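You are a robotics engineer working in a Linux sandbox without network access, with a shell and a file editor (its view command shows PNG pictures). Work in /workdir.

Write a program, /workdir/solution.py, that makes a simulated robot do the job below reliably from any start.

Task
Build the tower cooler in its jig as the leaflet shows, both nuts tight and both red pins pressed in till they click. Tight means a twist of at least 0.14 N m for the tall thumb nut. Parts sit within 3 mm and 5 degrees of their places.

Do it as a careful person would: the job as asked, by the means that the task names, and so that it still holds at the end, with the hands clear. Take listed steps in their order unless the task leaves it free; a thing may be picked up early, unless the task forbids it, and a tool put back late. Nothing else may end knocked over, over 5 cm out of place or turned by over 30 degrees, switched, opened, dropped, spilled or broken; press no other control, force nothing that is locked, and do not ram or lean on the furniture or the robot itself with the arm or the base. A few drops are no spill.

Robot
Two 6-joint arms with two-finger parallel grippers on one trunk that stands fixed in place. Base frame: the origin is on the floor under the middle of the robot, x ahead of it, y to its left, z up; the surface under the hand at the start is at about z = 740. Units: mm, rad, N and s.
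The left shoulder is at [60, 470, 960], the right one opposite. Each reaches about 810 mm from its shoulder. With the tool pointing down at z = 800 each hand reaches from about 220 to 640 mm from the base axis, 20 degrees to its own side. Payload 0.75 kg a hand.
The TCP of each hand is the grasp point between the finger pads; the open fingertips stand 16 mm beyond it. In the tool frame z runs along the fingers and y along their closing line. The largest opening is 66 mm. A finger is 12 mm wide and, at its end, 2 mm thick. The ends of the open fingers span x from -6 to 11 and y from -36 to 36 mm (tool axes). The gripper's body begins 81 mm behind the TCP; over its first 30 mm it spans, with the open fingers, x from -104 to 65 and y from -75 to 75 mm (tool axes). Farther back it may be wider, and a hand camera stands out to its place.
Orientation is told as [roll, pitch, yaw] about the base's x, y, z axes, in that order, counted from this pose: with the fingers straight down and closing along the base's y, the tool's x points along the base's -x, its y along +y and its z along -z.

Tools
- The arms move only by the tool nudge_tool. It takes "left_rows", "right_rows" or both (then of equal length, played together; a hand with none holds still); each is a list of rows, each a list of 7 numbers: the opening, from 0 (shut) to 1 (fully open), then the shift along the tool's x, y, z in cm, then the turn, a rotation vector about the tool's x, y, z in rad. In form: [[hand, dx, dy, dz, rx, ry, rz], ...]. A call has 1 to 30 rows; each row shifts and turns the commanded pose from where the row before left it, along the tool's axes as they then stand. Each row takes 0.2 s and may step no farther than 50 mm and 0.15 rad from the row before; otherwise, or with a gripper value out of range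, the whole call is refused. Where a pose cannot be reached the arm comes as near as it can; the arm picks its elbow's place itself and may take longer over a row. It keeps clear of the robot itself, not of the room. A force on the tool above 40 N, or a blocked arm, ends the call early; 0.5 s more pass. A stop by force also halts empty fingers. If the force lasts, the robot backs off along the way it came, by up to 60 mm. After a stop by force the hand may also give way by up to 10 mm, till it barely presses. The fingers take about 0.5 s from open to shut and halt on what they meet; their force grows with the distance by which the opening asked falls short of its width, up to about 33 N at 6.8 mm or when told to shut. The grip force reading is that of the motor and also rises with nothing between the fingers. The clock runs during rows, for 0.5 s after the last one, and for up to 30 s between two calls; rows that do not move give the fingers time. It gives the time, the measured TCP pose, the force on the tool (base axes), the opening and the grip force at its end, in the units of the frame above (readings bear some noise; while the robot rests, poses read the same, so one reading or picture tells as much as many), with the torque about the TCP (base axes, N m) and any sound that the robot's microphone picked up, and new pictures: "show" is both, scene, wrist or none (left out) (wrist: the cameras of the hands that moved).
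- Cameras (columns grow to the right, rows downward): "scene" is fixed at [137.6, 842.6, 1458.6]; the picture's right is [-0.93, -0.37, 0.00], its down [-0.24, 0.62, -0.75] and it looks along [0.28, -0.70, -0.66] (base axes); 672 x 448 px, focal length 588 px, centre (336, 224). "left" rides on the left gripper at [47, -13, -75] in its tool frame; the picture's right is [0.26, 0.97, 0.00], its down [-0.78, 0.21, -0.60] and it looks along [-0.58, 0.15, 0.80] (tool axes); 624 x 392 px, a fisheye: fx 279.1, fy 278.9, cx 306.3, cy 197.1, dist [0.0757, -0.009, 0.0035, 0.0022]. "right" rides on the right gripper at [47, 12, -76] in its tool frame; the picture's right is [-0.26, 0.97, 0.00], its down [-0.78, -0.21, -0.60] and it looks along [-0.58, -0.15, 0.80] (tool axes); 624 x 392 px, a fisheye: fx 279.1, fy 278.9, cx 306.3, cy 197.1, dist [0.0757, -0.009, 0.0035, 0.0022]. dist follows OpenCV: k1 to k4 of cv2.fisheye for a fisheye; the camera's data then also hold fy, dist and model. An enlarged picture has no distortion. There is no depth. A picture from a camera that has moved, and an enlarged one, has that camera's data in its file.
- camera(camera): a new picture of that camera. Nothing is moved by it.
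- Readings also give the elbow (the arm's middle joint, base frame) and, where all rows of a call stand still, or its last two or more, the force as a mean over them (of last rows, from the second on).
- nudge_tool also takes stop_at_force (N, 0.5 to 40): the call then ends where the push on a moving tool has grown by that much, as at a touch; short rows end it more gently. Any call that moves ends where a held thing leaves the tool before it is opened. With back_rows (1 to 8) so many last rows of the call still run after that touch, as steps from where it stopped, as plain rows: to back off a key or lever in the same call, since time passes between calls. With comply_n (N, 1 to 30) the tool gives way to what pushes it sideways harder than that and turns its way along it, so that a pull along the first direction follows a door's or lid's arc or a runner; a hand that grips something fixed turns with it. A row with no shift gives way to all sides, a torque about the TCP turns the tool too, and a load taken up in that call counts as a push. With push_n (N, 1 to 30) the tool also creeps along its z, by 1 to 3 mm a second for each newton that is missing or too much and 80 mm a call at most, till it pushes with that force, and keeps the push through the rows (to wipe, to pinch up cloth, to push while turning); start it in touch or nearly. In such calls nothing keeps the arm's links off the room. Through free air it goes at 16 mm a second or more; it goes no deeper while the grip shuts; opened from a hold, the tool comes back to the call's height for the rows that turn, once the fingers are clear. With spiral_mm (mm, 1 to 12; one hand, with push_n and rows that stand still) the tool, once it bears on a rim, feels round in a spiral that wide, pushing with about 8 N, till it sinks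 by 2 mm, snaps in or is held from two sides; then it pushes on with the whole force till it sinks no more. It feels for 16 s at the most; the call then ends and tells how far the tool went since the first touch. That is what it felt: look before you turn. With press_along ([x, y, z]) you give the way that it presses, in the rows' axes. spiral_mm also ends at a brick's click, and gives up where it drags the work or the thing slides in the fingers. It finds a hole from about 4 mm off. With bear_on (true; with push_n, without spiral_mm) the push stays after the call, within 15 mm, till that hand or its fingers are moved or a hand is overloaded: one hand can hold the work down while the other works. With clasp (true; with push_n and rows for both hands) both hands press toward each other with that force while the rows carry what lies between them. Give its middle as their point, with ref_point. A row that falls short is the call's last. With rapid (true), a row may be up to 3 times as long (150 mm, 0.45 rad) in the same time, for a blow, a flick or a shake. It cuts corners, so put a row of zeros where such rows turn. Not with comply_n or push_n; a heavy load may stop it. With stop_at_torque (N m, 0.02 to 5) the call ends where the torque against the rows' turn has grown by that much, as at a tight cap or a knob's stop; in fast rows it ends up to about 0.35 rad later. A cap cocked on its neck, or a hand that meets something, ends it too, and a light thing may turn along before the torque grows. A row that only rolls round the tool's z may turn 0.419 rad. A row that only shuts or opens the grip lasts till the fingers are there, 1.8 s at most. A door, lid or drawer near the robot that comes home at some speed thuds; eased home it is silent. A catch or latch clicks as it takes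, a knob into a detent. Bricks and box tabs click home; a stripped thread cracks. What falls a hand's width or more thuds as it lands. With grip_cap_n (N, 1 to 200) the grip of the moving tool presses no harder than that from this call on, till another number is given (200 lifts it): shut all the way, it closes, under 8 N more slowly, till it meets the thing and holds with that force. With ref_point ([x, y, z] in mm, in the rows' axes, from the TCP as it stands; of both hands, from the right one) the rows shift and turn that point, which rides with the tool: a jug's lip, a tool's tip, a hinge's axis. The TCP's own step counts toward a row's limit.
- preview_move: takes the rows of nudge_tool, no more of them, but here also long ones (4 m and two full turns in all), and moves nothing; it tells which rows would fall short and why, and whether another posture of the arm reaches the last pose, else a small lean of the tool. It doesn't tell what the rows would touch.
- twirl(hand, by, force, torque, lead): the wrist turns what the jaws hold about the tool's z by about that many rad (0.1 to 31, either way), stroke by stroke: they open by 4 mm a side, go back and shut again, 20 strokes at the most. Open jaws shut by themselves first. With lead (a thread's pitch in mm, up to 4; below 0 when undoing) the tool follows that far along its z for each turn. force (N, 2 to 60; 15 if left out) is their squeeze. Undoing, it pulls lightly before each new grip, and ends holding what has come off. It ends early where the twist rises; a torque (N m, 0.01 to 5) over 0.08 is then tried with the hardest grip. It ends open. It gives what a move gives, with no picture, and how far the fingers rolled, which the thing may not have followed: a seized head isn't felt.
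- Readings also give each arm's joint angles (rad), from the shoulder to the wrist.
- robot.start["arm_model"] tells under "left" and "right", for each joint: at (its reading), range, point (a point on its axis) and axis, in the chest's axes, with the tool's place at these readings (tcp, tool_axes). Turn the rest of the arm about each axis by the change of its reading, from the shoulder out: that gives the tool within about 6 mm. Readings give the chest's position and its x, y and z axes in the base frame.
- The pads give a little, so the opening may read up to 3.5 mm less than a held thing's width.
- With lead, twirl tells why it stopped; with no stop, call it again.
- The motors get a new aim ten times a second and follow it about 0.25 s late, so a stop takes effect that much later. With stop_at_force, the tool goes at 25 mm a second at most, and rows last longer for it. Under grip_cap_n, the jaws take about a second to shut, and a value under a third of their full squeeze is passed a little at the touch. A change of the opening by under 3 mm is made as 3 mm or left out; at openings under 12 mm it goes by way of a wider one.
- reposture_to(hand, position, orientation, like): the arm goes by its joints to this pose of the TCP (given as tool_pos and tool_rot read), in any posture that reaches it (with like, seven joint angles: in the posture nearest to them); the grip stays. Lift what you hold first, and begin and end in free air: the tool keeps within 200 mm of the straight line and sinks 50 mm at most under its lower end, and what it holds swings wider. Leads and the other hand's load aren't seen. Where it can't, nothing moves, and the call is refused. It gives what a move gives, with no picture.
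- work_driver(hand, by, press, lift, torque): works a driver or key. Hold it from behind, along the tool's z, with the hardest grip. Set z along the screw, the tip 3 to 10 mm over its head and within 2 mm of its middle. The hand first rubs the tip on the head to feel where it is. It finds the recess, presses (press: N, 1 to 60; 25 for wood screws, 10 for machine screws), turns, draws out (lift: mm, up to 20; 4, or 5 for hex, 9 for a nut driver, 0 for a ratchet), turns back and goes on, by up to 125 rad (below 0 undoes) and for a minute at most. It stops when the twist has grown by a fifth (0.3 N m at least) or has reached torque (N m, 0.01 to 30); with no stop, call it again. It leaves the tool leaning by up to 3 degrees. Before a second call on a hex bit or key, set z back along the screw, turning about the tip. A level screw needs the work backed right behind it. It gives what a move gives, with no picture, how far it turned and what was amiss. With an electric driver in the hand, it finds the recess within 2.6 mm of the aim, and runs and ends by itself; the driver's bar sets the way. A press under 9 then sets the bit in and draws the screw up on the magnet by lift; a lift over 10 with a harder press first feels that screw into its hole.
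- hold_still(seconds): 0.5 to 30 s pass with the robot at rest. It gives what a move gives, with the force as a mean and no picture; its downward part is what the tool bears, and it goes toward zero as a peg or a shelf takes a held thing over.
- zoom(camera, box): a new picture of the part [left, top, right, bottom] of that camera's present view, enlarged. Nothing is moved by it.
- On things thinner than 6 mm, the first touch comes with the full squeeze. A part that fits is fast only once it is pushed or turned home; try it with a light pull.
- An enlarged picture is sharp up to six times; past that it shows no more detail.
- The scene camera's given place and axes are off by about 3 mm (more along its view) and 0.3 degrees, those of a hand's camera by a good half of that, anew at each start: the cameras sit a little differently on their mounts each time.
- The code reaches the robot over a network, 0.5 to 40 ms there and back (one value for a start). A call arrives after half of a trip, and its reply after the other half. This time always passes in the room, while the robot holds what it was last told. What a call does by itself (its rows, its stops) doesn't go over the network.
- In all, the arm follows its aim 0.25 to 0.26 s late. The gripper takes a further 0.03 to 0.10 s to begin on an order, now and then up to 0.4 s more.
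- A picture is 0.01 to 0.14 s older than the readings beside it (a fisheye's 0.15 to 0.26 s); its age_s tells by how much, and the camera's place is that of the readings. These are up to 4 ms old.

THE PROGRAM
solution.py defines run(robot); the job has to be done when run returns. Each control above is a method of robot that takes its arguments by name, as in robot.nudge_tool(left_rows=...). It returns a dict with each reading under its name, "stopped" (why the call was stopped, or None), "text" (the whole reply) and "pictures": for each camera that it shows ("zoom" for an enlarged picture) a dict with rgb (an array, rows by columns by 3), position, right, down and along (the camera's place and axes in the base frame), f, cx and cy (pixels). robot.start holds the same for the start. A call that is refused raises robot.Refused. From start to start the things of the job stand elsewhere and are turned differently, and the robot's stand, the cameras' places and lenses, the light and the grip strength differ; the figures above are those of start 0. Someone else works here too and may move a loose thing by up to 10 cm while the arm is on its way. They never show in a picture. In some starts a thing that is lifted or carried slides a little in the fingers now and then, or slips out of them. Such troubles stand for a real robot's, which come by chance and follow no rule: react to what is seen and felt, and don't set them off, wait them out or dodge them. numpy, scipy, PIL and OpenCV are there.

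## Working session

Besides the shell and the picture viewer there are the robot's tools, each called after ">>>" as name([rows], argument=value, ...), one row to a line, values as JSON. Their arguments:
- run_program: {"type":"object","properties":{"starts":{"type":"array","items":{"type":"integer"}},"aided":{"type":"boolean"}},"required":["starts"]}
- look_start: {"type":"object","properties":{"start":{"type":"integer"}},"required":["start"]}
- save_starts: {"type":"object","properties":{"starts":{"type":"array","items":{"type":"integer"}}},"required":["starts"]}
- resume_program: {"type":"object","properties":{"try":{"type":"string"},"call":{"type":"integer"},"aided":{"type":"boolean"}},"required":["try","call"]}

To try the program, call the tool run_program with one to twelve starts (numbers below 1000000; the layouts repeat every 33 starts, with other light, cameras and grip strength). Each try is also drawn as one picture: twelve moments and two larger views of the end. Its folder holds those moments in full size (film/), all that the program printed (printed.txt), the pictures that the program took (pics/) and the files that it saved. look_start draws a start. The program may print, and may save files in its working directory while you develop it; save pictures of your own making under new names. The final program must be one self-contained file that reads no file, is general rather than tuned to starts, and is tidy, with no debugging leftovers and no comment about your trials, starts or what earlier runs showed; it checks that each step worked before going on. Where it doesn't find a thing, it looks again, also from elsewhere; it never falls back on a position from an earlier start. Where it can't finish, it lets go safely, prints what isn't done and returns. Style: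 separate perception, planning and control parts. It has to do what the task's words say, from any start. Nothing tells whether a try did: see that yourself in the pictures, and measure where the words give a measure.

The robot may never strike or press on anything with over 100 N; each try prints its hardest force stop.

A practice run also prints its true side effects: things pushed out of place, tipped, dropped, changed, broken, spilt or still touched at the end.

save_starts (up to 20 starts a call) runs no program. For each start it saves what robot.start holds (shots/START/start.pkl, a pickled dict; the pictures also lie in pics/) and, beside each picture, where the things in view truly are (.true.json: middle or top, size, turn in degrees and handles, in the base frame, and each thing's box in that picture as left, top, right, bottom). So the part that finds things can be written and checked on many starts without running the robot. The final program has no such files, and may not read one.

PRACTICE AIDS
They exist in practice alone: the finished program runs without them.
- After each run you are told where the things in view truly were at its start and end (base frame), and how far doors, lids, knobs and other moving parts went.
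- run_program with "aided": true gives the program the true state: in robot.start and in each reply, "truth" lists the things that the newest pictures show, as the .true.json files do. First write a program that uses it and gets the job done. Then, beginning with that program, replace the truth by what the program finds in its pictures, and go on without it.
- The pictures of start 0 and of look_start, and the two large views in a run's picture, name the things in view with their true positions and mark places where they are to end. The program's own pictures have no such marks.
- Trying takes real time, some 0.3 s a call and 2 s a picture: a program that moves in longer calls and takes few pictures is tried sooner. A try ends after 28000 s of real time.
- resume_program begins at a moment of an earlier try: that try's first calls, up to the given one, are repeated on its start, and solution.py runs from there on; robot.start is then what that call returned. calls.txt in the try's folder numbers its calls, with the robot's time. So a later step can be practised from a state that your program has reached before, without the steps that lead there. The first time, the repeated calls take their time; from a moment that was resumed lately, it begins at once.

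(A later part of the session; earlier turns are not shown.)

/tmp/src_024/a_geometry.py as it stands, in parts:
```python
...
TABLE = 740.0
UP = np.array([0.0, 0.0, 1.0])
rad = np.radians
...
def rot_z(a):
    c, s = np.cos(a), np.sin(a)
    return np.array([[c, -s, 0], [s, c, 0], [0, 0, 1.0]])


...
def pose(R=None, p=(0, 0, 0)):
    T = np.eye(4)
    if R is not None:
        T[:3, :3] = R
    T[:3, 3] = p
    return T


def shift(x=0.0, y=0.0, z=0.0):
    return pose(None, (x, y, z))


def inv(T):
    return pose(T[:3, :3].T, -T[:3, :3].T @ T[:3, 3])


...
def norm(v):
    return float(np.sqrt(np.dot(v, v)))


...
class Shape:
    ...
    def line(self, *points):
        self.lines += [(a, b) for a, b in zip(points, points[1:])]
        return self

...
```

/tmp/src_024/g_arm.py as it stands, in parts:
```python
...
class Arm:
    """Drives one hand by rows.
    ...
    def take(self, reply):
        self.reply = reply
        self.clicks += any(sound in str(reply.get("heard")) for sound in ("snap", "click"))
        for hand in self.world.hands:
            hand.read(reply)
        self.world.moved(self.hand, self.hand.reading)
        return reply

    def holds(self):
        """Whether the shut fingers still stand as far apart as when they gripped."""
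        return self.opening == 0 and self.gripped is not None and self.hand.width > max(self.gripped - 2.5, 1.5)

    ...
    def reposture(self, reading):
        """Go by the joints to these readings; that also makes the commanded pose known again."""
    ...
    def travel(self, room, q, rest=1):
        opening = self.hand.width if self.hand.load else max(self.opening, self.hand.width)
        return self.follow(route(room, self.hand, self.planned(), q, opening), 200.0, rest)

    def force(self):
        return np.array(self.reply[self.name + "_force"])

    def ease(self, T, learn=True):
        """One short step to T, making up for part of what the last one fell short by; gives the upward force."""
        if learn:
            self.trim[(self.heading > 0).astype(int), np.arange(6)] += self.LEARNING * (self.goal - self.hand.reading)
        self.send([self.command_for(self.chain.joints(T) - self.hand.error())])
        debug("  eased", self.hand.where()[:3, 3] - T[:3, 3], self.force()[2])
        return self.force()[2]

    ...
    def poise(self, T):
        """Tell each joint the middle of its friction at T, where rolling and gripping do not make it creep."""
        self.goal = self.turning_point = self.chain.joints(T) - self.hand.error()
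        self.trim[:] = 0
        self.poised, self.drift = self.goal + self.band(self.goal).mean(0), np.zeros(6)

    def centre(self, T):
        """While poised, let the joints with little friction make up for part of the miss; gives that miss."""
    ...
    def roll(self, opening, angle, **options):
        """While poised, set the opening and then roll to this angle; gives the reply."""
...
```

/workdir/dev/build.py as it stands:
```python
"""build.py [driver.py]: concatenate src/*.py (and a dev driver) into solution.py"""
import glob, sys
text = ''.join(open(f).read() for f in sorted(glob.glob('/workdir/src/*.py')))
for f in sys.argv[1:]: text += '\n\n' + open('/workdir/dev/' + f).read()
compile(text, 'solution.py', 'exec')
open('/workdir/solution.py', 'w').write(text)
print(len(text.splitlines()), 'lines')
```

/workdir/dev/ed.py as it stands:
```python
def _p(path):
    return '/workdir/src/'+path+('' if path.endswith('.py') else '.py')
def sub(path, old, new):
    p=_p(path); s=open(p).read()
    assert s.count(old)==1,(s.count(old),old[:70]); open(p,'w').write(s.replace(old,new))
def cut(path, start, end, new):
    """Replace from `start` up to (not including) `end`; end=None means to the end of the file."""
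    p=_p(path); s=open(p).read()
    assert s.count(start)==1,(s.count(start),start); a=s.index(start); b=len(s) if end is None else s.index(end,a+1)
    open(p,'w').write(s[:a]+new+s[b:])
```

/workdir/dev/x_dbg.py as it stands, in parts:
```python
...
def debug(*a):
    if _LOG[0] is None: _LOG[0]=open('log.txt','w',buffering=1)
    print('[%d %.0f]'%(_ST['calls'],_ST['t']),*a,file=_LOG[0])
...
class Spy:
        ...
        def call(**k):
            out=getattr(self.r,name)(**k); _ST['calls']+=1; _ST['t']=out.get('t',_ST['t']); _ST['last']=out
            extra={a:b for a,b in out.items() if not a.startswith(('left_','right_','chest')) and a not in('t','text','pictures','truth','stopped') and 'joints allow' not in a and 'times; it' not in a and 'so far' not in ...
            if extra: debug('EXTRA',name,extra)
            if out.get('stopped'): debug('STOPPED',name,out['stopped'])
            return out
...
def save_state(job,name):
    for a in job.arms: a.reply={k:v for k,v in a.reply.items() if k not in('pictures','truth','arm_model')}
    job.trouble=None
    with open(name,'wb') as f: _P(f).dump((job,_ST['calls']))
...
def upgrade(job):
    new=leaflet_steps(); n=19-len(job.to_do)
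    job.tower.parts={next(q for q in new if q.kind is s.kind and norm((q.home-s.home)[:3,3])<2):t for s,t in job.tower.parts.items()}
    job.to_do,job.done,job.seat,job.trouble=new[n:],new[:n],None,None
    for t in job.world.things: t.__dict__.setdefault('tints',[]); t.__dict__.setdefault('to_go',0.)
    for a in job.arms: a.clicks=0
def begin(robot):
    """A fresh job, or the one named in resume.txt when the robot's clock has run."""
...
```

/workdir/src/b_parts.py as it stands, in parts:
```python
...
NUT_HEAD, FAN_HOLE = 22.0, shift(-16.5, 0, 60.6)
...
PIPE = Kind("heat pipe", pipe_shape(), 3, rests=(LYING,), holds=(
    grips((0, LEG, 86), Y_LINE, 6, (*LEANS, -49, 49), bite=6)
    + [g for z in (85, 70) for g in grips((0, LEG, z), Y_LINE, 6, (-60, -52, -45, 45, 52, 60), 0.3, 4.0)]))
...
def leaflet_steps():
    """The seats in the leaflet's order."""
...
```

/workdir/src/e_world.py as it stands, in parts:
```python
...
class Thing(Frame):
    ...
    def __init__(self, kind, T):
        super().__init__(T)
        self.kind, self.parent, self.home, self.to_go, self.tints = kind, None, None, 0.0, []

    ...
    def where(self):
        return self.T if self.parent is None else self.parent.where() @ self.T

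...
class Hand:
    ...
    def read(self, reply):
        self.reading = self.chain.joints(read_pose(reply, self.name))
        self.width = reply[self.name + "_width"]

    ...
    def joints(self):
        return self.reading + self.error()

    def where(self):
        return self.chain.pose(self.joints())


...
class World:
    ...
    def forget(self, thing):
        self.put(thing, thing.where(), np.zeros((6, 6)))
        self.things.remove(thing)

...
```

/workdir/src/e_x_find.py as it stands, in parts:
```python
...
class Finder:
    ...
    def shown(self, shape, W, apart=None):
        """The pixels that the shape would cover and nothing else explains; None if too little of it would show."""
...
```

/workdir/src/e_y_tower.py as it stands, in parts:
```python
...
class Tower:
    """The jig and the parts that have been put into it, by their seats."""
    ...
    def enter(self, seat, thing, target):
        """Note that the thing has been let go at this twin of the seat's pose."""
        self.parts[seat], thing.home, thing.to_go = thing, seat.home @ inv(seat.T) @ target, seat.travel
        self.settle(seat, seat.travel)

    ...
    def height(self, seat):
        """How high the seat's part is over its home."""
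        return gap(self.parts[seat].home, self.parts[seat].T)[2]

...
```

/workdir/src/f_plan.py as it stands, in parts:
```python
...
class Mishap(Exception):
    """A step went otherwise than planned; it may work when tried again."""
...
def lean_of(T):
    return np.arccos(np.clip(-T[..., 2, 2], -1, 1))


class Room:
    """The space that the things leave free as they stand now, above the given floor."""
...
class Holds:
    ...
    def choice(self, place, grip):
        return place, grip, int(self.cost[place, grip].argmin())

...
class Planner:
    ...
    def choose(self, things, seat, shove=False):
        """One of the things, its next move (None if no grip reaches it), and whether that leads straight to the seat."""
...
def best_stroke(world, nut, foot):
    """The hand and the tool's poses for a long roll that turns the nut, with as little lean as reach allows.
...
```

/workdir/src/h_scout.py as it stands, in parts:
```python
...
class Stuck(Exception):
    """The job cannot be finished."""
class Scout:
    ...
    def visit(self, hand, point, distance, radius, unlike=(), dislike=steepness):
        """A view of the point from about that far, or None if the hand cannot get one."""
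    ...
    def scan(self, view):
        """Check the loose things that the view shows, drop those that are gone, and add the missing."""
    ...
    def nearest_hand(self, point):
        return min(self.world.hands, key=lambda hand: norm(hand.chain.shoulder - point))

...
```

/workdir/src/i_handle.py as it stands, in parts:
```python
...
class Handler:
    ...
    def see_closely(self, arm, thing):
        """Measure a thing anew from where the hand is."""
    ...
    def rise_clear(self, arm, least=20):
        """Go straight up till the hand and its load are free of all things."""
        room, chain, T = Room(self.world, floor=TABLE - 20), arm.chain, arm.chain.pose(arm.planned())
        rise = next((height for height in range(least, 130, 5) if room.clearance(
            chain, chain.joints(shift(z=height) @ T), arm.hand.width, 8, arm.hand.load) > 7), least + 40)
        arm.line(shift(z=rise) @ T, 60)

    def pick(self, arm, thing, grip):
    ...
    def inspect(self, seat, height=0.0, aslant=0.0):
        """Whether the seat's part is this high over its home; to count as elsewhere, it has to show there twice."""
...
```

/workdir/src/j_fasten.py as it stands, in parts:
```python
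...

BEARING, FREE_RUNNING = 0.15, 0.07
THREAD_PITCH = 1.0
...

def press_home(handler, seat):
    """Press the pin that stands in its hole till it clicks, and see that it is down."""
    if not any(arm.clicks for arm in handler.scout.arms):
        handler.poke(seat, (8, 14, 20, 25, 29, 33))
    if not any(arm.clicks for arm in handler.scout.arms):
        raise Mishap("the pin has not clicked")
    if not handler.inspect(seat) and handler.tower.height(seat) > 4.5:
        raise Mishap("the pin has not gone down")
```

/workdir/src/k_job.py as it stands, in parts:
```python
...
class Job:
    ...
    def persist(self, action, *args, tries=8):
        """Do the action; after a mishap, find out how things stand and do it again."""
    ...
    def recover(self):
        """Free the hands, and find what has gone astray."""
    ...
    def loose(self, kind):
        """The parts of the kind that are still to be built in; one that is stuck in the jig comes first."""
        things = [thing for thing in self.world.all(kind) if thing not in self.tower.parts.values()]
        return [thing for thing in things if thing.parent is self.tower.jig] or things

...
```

View /workdir/v/m.png

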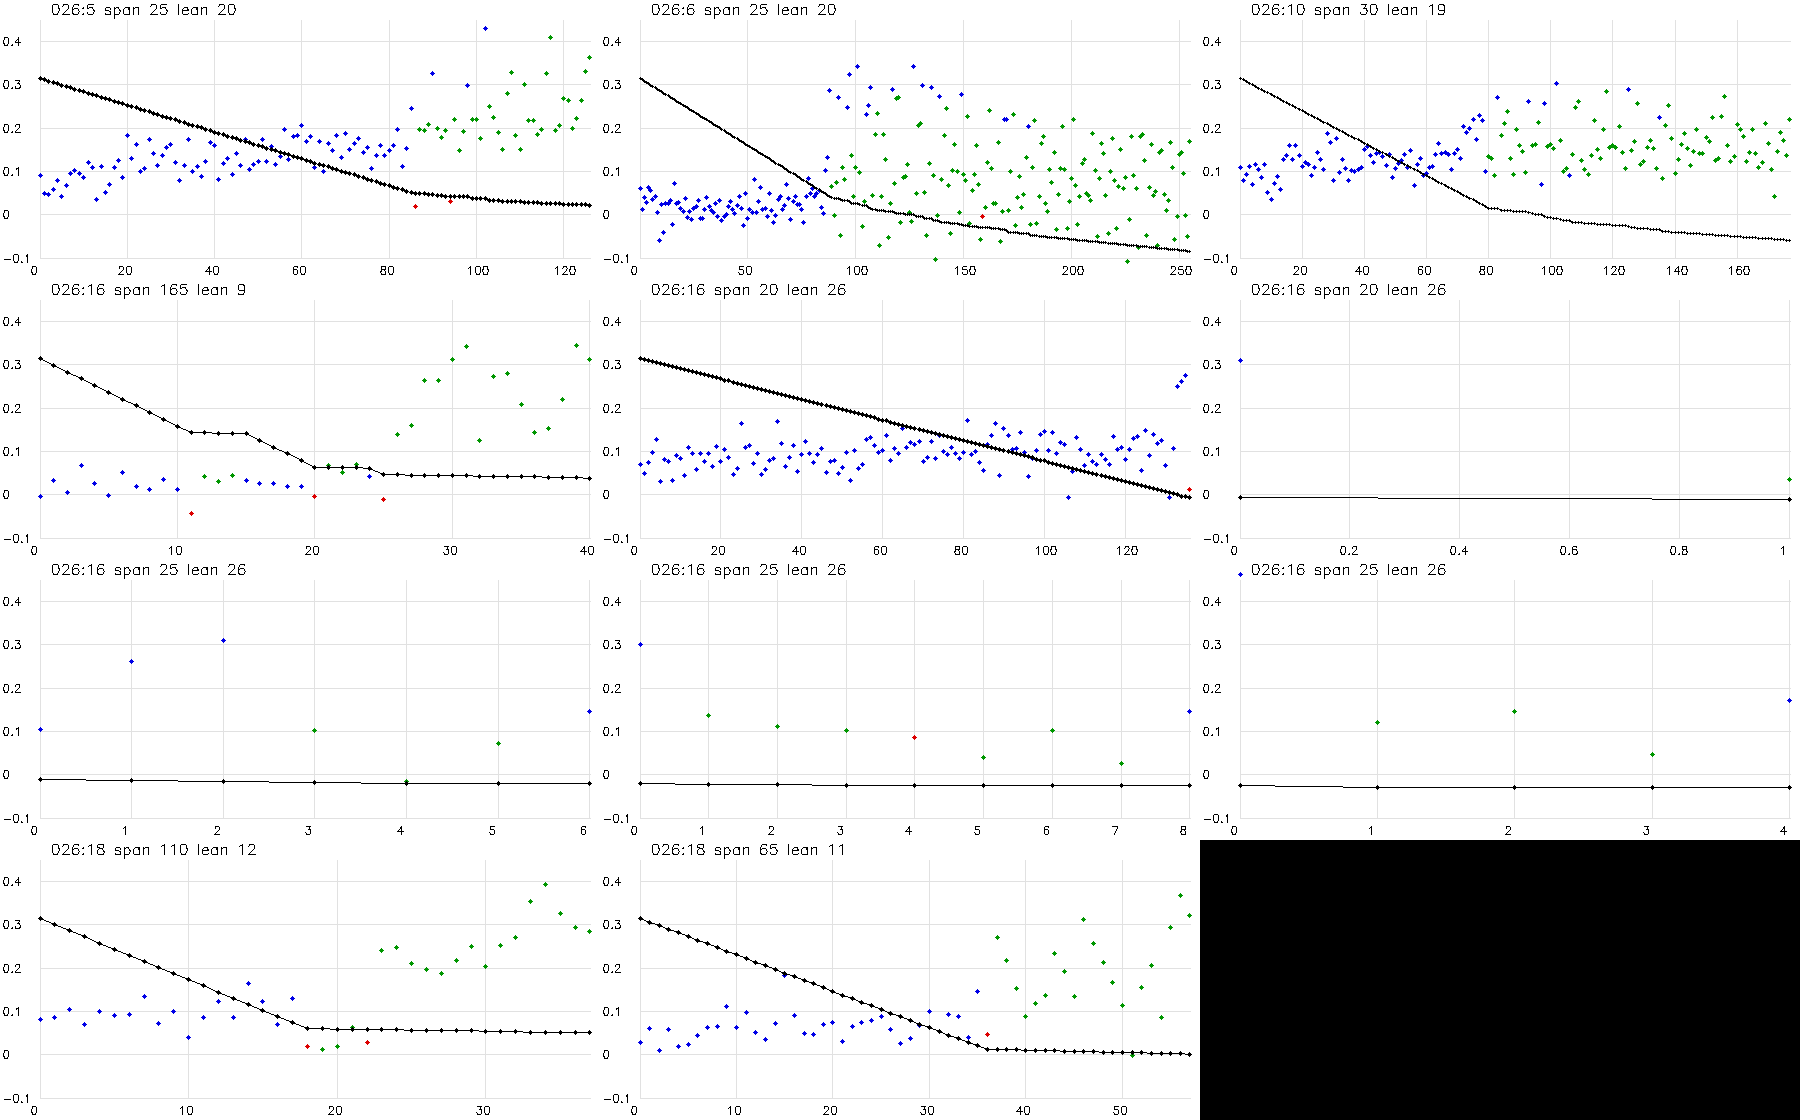

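```bash
cd /workdir/dev; cat > /tmp/e.py <<'E'
from ed import *
cut('j_fasten','BEARING, FREE_RUNNING','def press_home','''class Thread:
    """How far a nut still has to go, and the twists (N m) that it has shown.

    The pads of a leaning hand rub on a free nut too, so only what goes beyond that counts."""

    PITCH, BEARING, FREE_RUNNING = 1.0, 0.15, 0.07

    def __init__(self, to_go):
        self.to_go, self.running, self.bearing = to_go, [], []

    def rubbing(self, lean):
        return min(np.median(self.running[-40:]), 0.04 + 0.45 * np.sin(lean)) if len(self.running) > 2 else 0.35 * np.sin(lean)

    def is_tight(self):
        """Whether two sweeps have shown the 0.14 N m asked for; at first a good deal more is tried for."""
        return len(self.bearing) > 1 and sorted(self.bearing)[-2] >= np.interp(len(self.bearing), (2, 14, 50), (0.22, 0.17, 0.145))


def wring(arm, thread, T, span):
    """Turn a nut from T till it is tight or the fingers come off it: by long strokes till it bears,
    then by sweeps of a few degrees, in which the pads do not creep and the twist can be read."""
    def squeeze_and_roll(opening, start, end, **options):
        if arm.hand.width < NUT_HEAD - 9:
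            return 0.0
        stopped = arm.roll(opening, end, **options)["stopped"]
        debug("wrung", round(thread.to_go, 2), round(np.degrees(end - start)), round(arm.twist(), 3), arm.hand.width, arm.reply[arm.name + "_grasp_force"], arm.force(), bool(stopped))
        if stopped or arm.hand.width < NUT_HEAD - 9:
            return 0.11
        thread.to_go -= thread.PITCH * 0.95 * np.cos(lean) * (end - start) / (2 * np.pi)
        return (arm.twist() - thread.rubbing(lean)) * (1 + 0.6 * np.sin(lean))

    wide, lean, doubt, first = NUT_HEAD + 6, lean_of(T), len(thread.bearing[:2]), thread.to_go
    arm.poise(T)
    for dry in range(8):
        arm.roll(wide, (-1) ** dry * min(span / 2, rad(20)))
        if arm.centre(T) < 1.5 and dry > 1:
            break
    while not thread.is_tight() and arm.hand.width > NUT_HEAD - 9 and thread.to_go > min(first, 0) - 3 and len(thread.bearing) < 90:
        sweeps = len(thread.bearing)
        short = doubt and (span > rad(35) or sweeps % 3 == 2)
        start = rad((-12, 0, -6)[sweeps % 3]) if short else -span / 2
        arm.roll(wide, start)
        arm.centre(T @ shift(z=1.5 * (sweeps > 12)))
        if short:
            twist = max(squeeze_and_roll(0.0, start + angle, start + angle + rad(4)) for angle in rad([0, 4, 8]))
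        else:
            opening = NUT_HEAD - 4.5 if thread.to_go > first - 1 > 3 else 0.0
            twist = squeeze_and_roll(opening, start, span / 2, stop_at_torque=thread.BEARING * (1 + bool(doubt)) + thread.rubbing(lean))
        if doubt:
            doubt = 2 if twist > thread.FREE_RUNNING else doubt - 1
            thread.bearing = thread.bearing + [twist] if doubt or thread.to_go < 0.5 else []
        elif twist > 0.1 or arm.hand.width < NUT_HEAD - 3 or thread.to_go < -1.2:
            doubt = 1
        else:
            thread.running.append(arm.twist())
    arm.roll(wide, 0.0)
    debug("twists", round(thread.to_go, 2), round(thread.rubbing(lean), 2), np.round(thread.bearing, 2))


def turn_nut(handler, seat, thread):
    """Set the fingers round the nut, turn it till it feels tight, and take them off again."""
    world, jig, nut = handler.world, handler.jig, handler.tower.parts[seat]
    hand, tools = best_stroke(world, nut, (jig.T @ seat.home)[:3, 3])
    if hand is None:
        raise Stuck("there is no room to turn a nut")
    span = rad(5) * (len(tools) - 1)
    middle, arm = inv(jig.T) @ tools[0] @ pose(rot_z(span / 2)), handler.scout.call(hand)
    debug("screw", hand.name, np.degrees(span), np.degrees(lean_of(middle)))
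    arm.opening = NUT_HEAD + 6
    arm.travel(Room(world), arm.chain.joints(jig.T @ middle @ shift(z=-38)))
    for _ in range(6):
        handler.see_closely(arm, nut)
        T = jig.T @ shift(*np.clip((nut.T - nut.home)[:2, 3], -1, 1)) @ middle
        for back in (26, 18, 11, 6, 2, 0):
            arm.ease(T @ shift(z=-back), back < 18)
        wring(arm, thread, T, min(span, rad(120)))
        arm.line(T @ shift(z=-38), 60, rest=1)
        if thread.is_tight():
            return
    raise Mishap("the nut has not become tight")


def screw_down(handler, seat):
    """Tighten the nut that stands on its stud, and see from the side that it has come down."""
    nut = handler.tower.parts[seat]
    nut.thread = nut.thread or Thread(seat.travel)
    for allowed in (1.3, 2.5, 4.0):
        turn_nut(handler, seat, nut.thread)
        handler.inspect(seat, aslant=rad(48))
        debug("nut height", handler.tower.height(seat))
        if handler.tower.height(seat) < allowed:
            return
        nut.thread.to_go, nut.thread.bearing = handler.tower.height(seat), []
    raise Mishap("the nut has not come down")


''')
sub('e_world','self.kind, self.parent, self.home, self.to_go, self.tints = kind, None, None, 0.0, []','self.kind, self.parent, self.home, self.thread, self.tints = kind, None, None, None, []')
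sub('e_y_tower','self.parts[seat], thing.home, thing.to_go = thing, seat.home @ inv(seat.T) @ target, seat.travel','self.parts[seat], thing.home, thing.thread = thing, seat.home @ inv(seat.T) @ target, None')
E
PYTHONPATH=. python3 /tmp/e.py; sed -i "s/t.__dict__.setdefault('to_go',0.)/t.__dict__.setdefault('thread',None)/" x_dbg.py
cat > x_drop.py <<'E'
DROP=dict(at=None,n=0)
_play=Arm.play
def _dropping_play(self,rows,**o):
    load=self.hand.load
    if load and self.holds() and DROP['at'] and not o and len(rows)>4:
        run=np.cumsum([10*norm(np.array(r[1:4])) for r in rows])
        if run[-1]>DROP['at'] and run[-1]>100:
            k=int(np.searchsorted(run,DROP['at'])); DROP['at']=None
            rows=[list(r) for r in rows[:k+2]][:30]
            for r in rows[k:]: r[0]=min(1,(self.hand.width+8)/66)
            self.take(self.robot.nudge_tool(**{self.name+'_rows':rows})); self.trim[:]=0
            self.reposture(self.hand.reading); self.gripped=None; DROP['n']+=1
            debug('DROPPED',load.kind,load.middle())
            raise Mishap(f"the {load.kind} slipped out of the {self.name} hand")
    return _play(self,rows,**o)
Arm.play=_dropping_play
def packed(v):
    return dict(jpg=cv2.imencode('.jpg',v.rgb[...,::-1],[1,95])[1],f=v.f,centre=v.centre,hand=v.hand.name,reading=v.reading,screens=[T for _,T,_ in v.screens],truth=_ST['last'].get('truth'))
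E
cat > x_drop1.py <<'E'
def run(robot):
    robot=Spy(robot); job,fresh=begin(robot); world,scout=job.world,job.scout
    rng=np.random.default_rng(int(abs(robot.start['left_tool_pos'][0]*1000+robot.start['right_tool_pos'][1]*10)))
    job.persist(scout.survey,tries=4); job.tower=Tower(world); job.handler=handler=Handler(scout,job.planner,job.tower)
    seats=leaflet_steps(); pool=[0,0,1,4,4,5,7,9,10,11,14,14,15,16,17]; used=[]
    for i in rng.permutation(pool):
        if DROP['n']>=7 or _ST['t']>520: break
        seat=seats[i]
        try:
            things=[t for t in job.loose(seat.kind) if abs(t.where()[2,2]-(1 if t.kind is PIPE else seat.kind.rests[0][2,2]))<.1 and t not in used]
            if not things: continue
            thing,move,direct=job.planner.choose(list(rng.permutation(np.array(things,object)))[:2],seat)
            if move is None: continue
            arm=scout.call(move.hand); handler.pick(arm,thing,move.grip)
            DROP['at']=float(rng.choice([95,110,130,200,280]))
            try:
                q=arm.chain.joints(shift(z=seat.entry+28 if direct else 25)@move.target@inv(thing.T))
                arm.travel(Room(world),q)
                DROP['at']=101; arm.line(shift(z=110)@arm.hand.where(),200)
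                DROP['at']=None; raise Mishap('not dropped')
            except Mishap as m:
                DROP['at']=None
                if arm.holds(): raise
            place=thing.middle(); world.forget(thing); handler.rise_clear(arm)
            near=place*(1,1,0)+TABLE*UP; hand=scout.nearest_hand(near); views=[]; before=[]
            for dist,radius,dis in ((300,185,steepness),(270,150,steepness),(250,150,lambda w:((np.arccos(min(w[2],1))-rad(32))/.25)**2)):
                v=scout.visit(hand,near,dist,radius,before or [hand.where()],dis)
                if v: before.append(hand.where()); views.append(v); job.__dict__.setdefault('views',[]).append(packed(v))
            job.lost=(thing.kind.name,place); save_state(job,'drop_%02d.pkl'%DROP['n']); job.views=[]
            old=list(world.things)
            for v in views[:2]: scout.scan(v)
            new=[t for t in world.things if t not in old]; used+=new
            debug('FOUND',[(t.kind,t.middle(),t.where()[2,:3]) for t in new])
        except (Mishap,Stuck,robot.Refused) as m:
            debug('TROUBLE',repr(m)); job.trouble=m
            try: job.recover()
            except Exception as e: debug(traceback.format_exc())
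        except Exception as e: debug(traceback.format_exc())
    print(DROP['n'],'drops')
E
python3 build.py x_dbg.py x_drop.py x_drop1.py; python3 names.py
```

```text
2809 lines
once: ['__getattr__', '__repr__', 'build', 'checkpoint', 'finish', 'peek', 'persistent_id', 'persistent_load', 'reducer_override', 'withdraw']
attr? ['__dict__', 'append', 'min']
```

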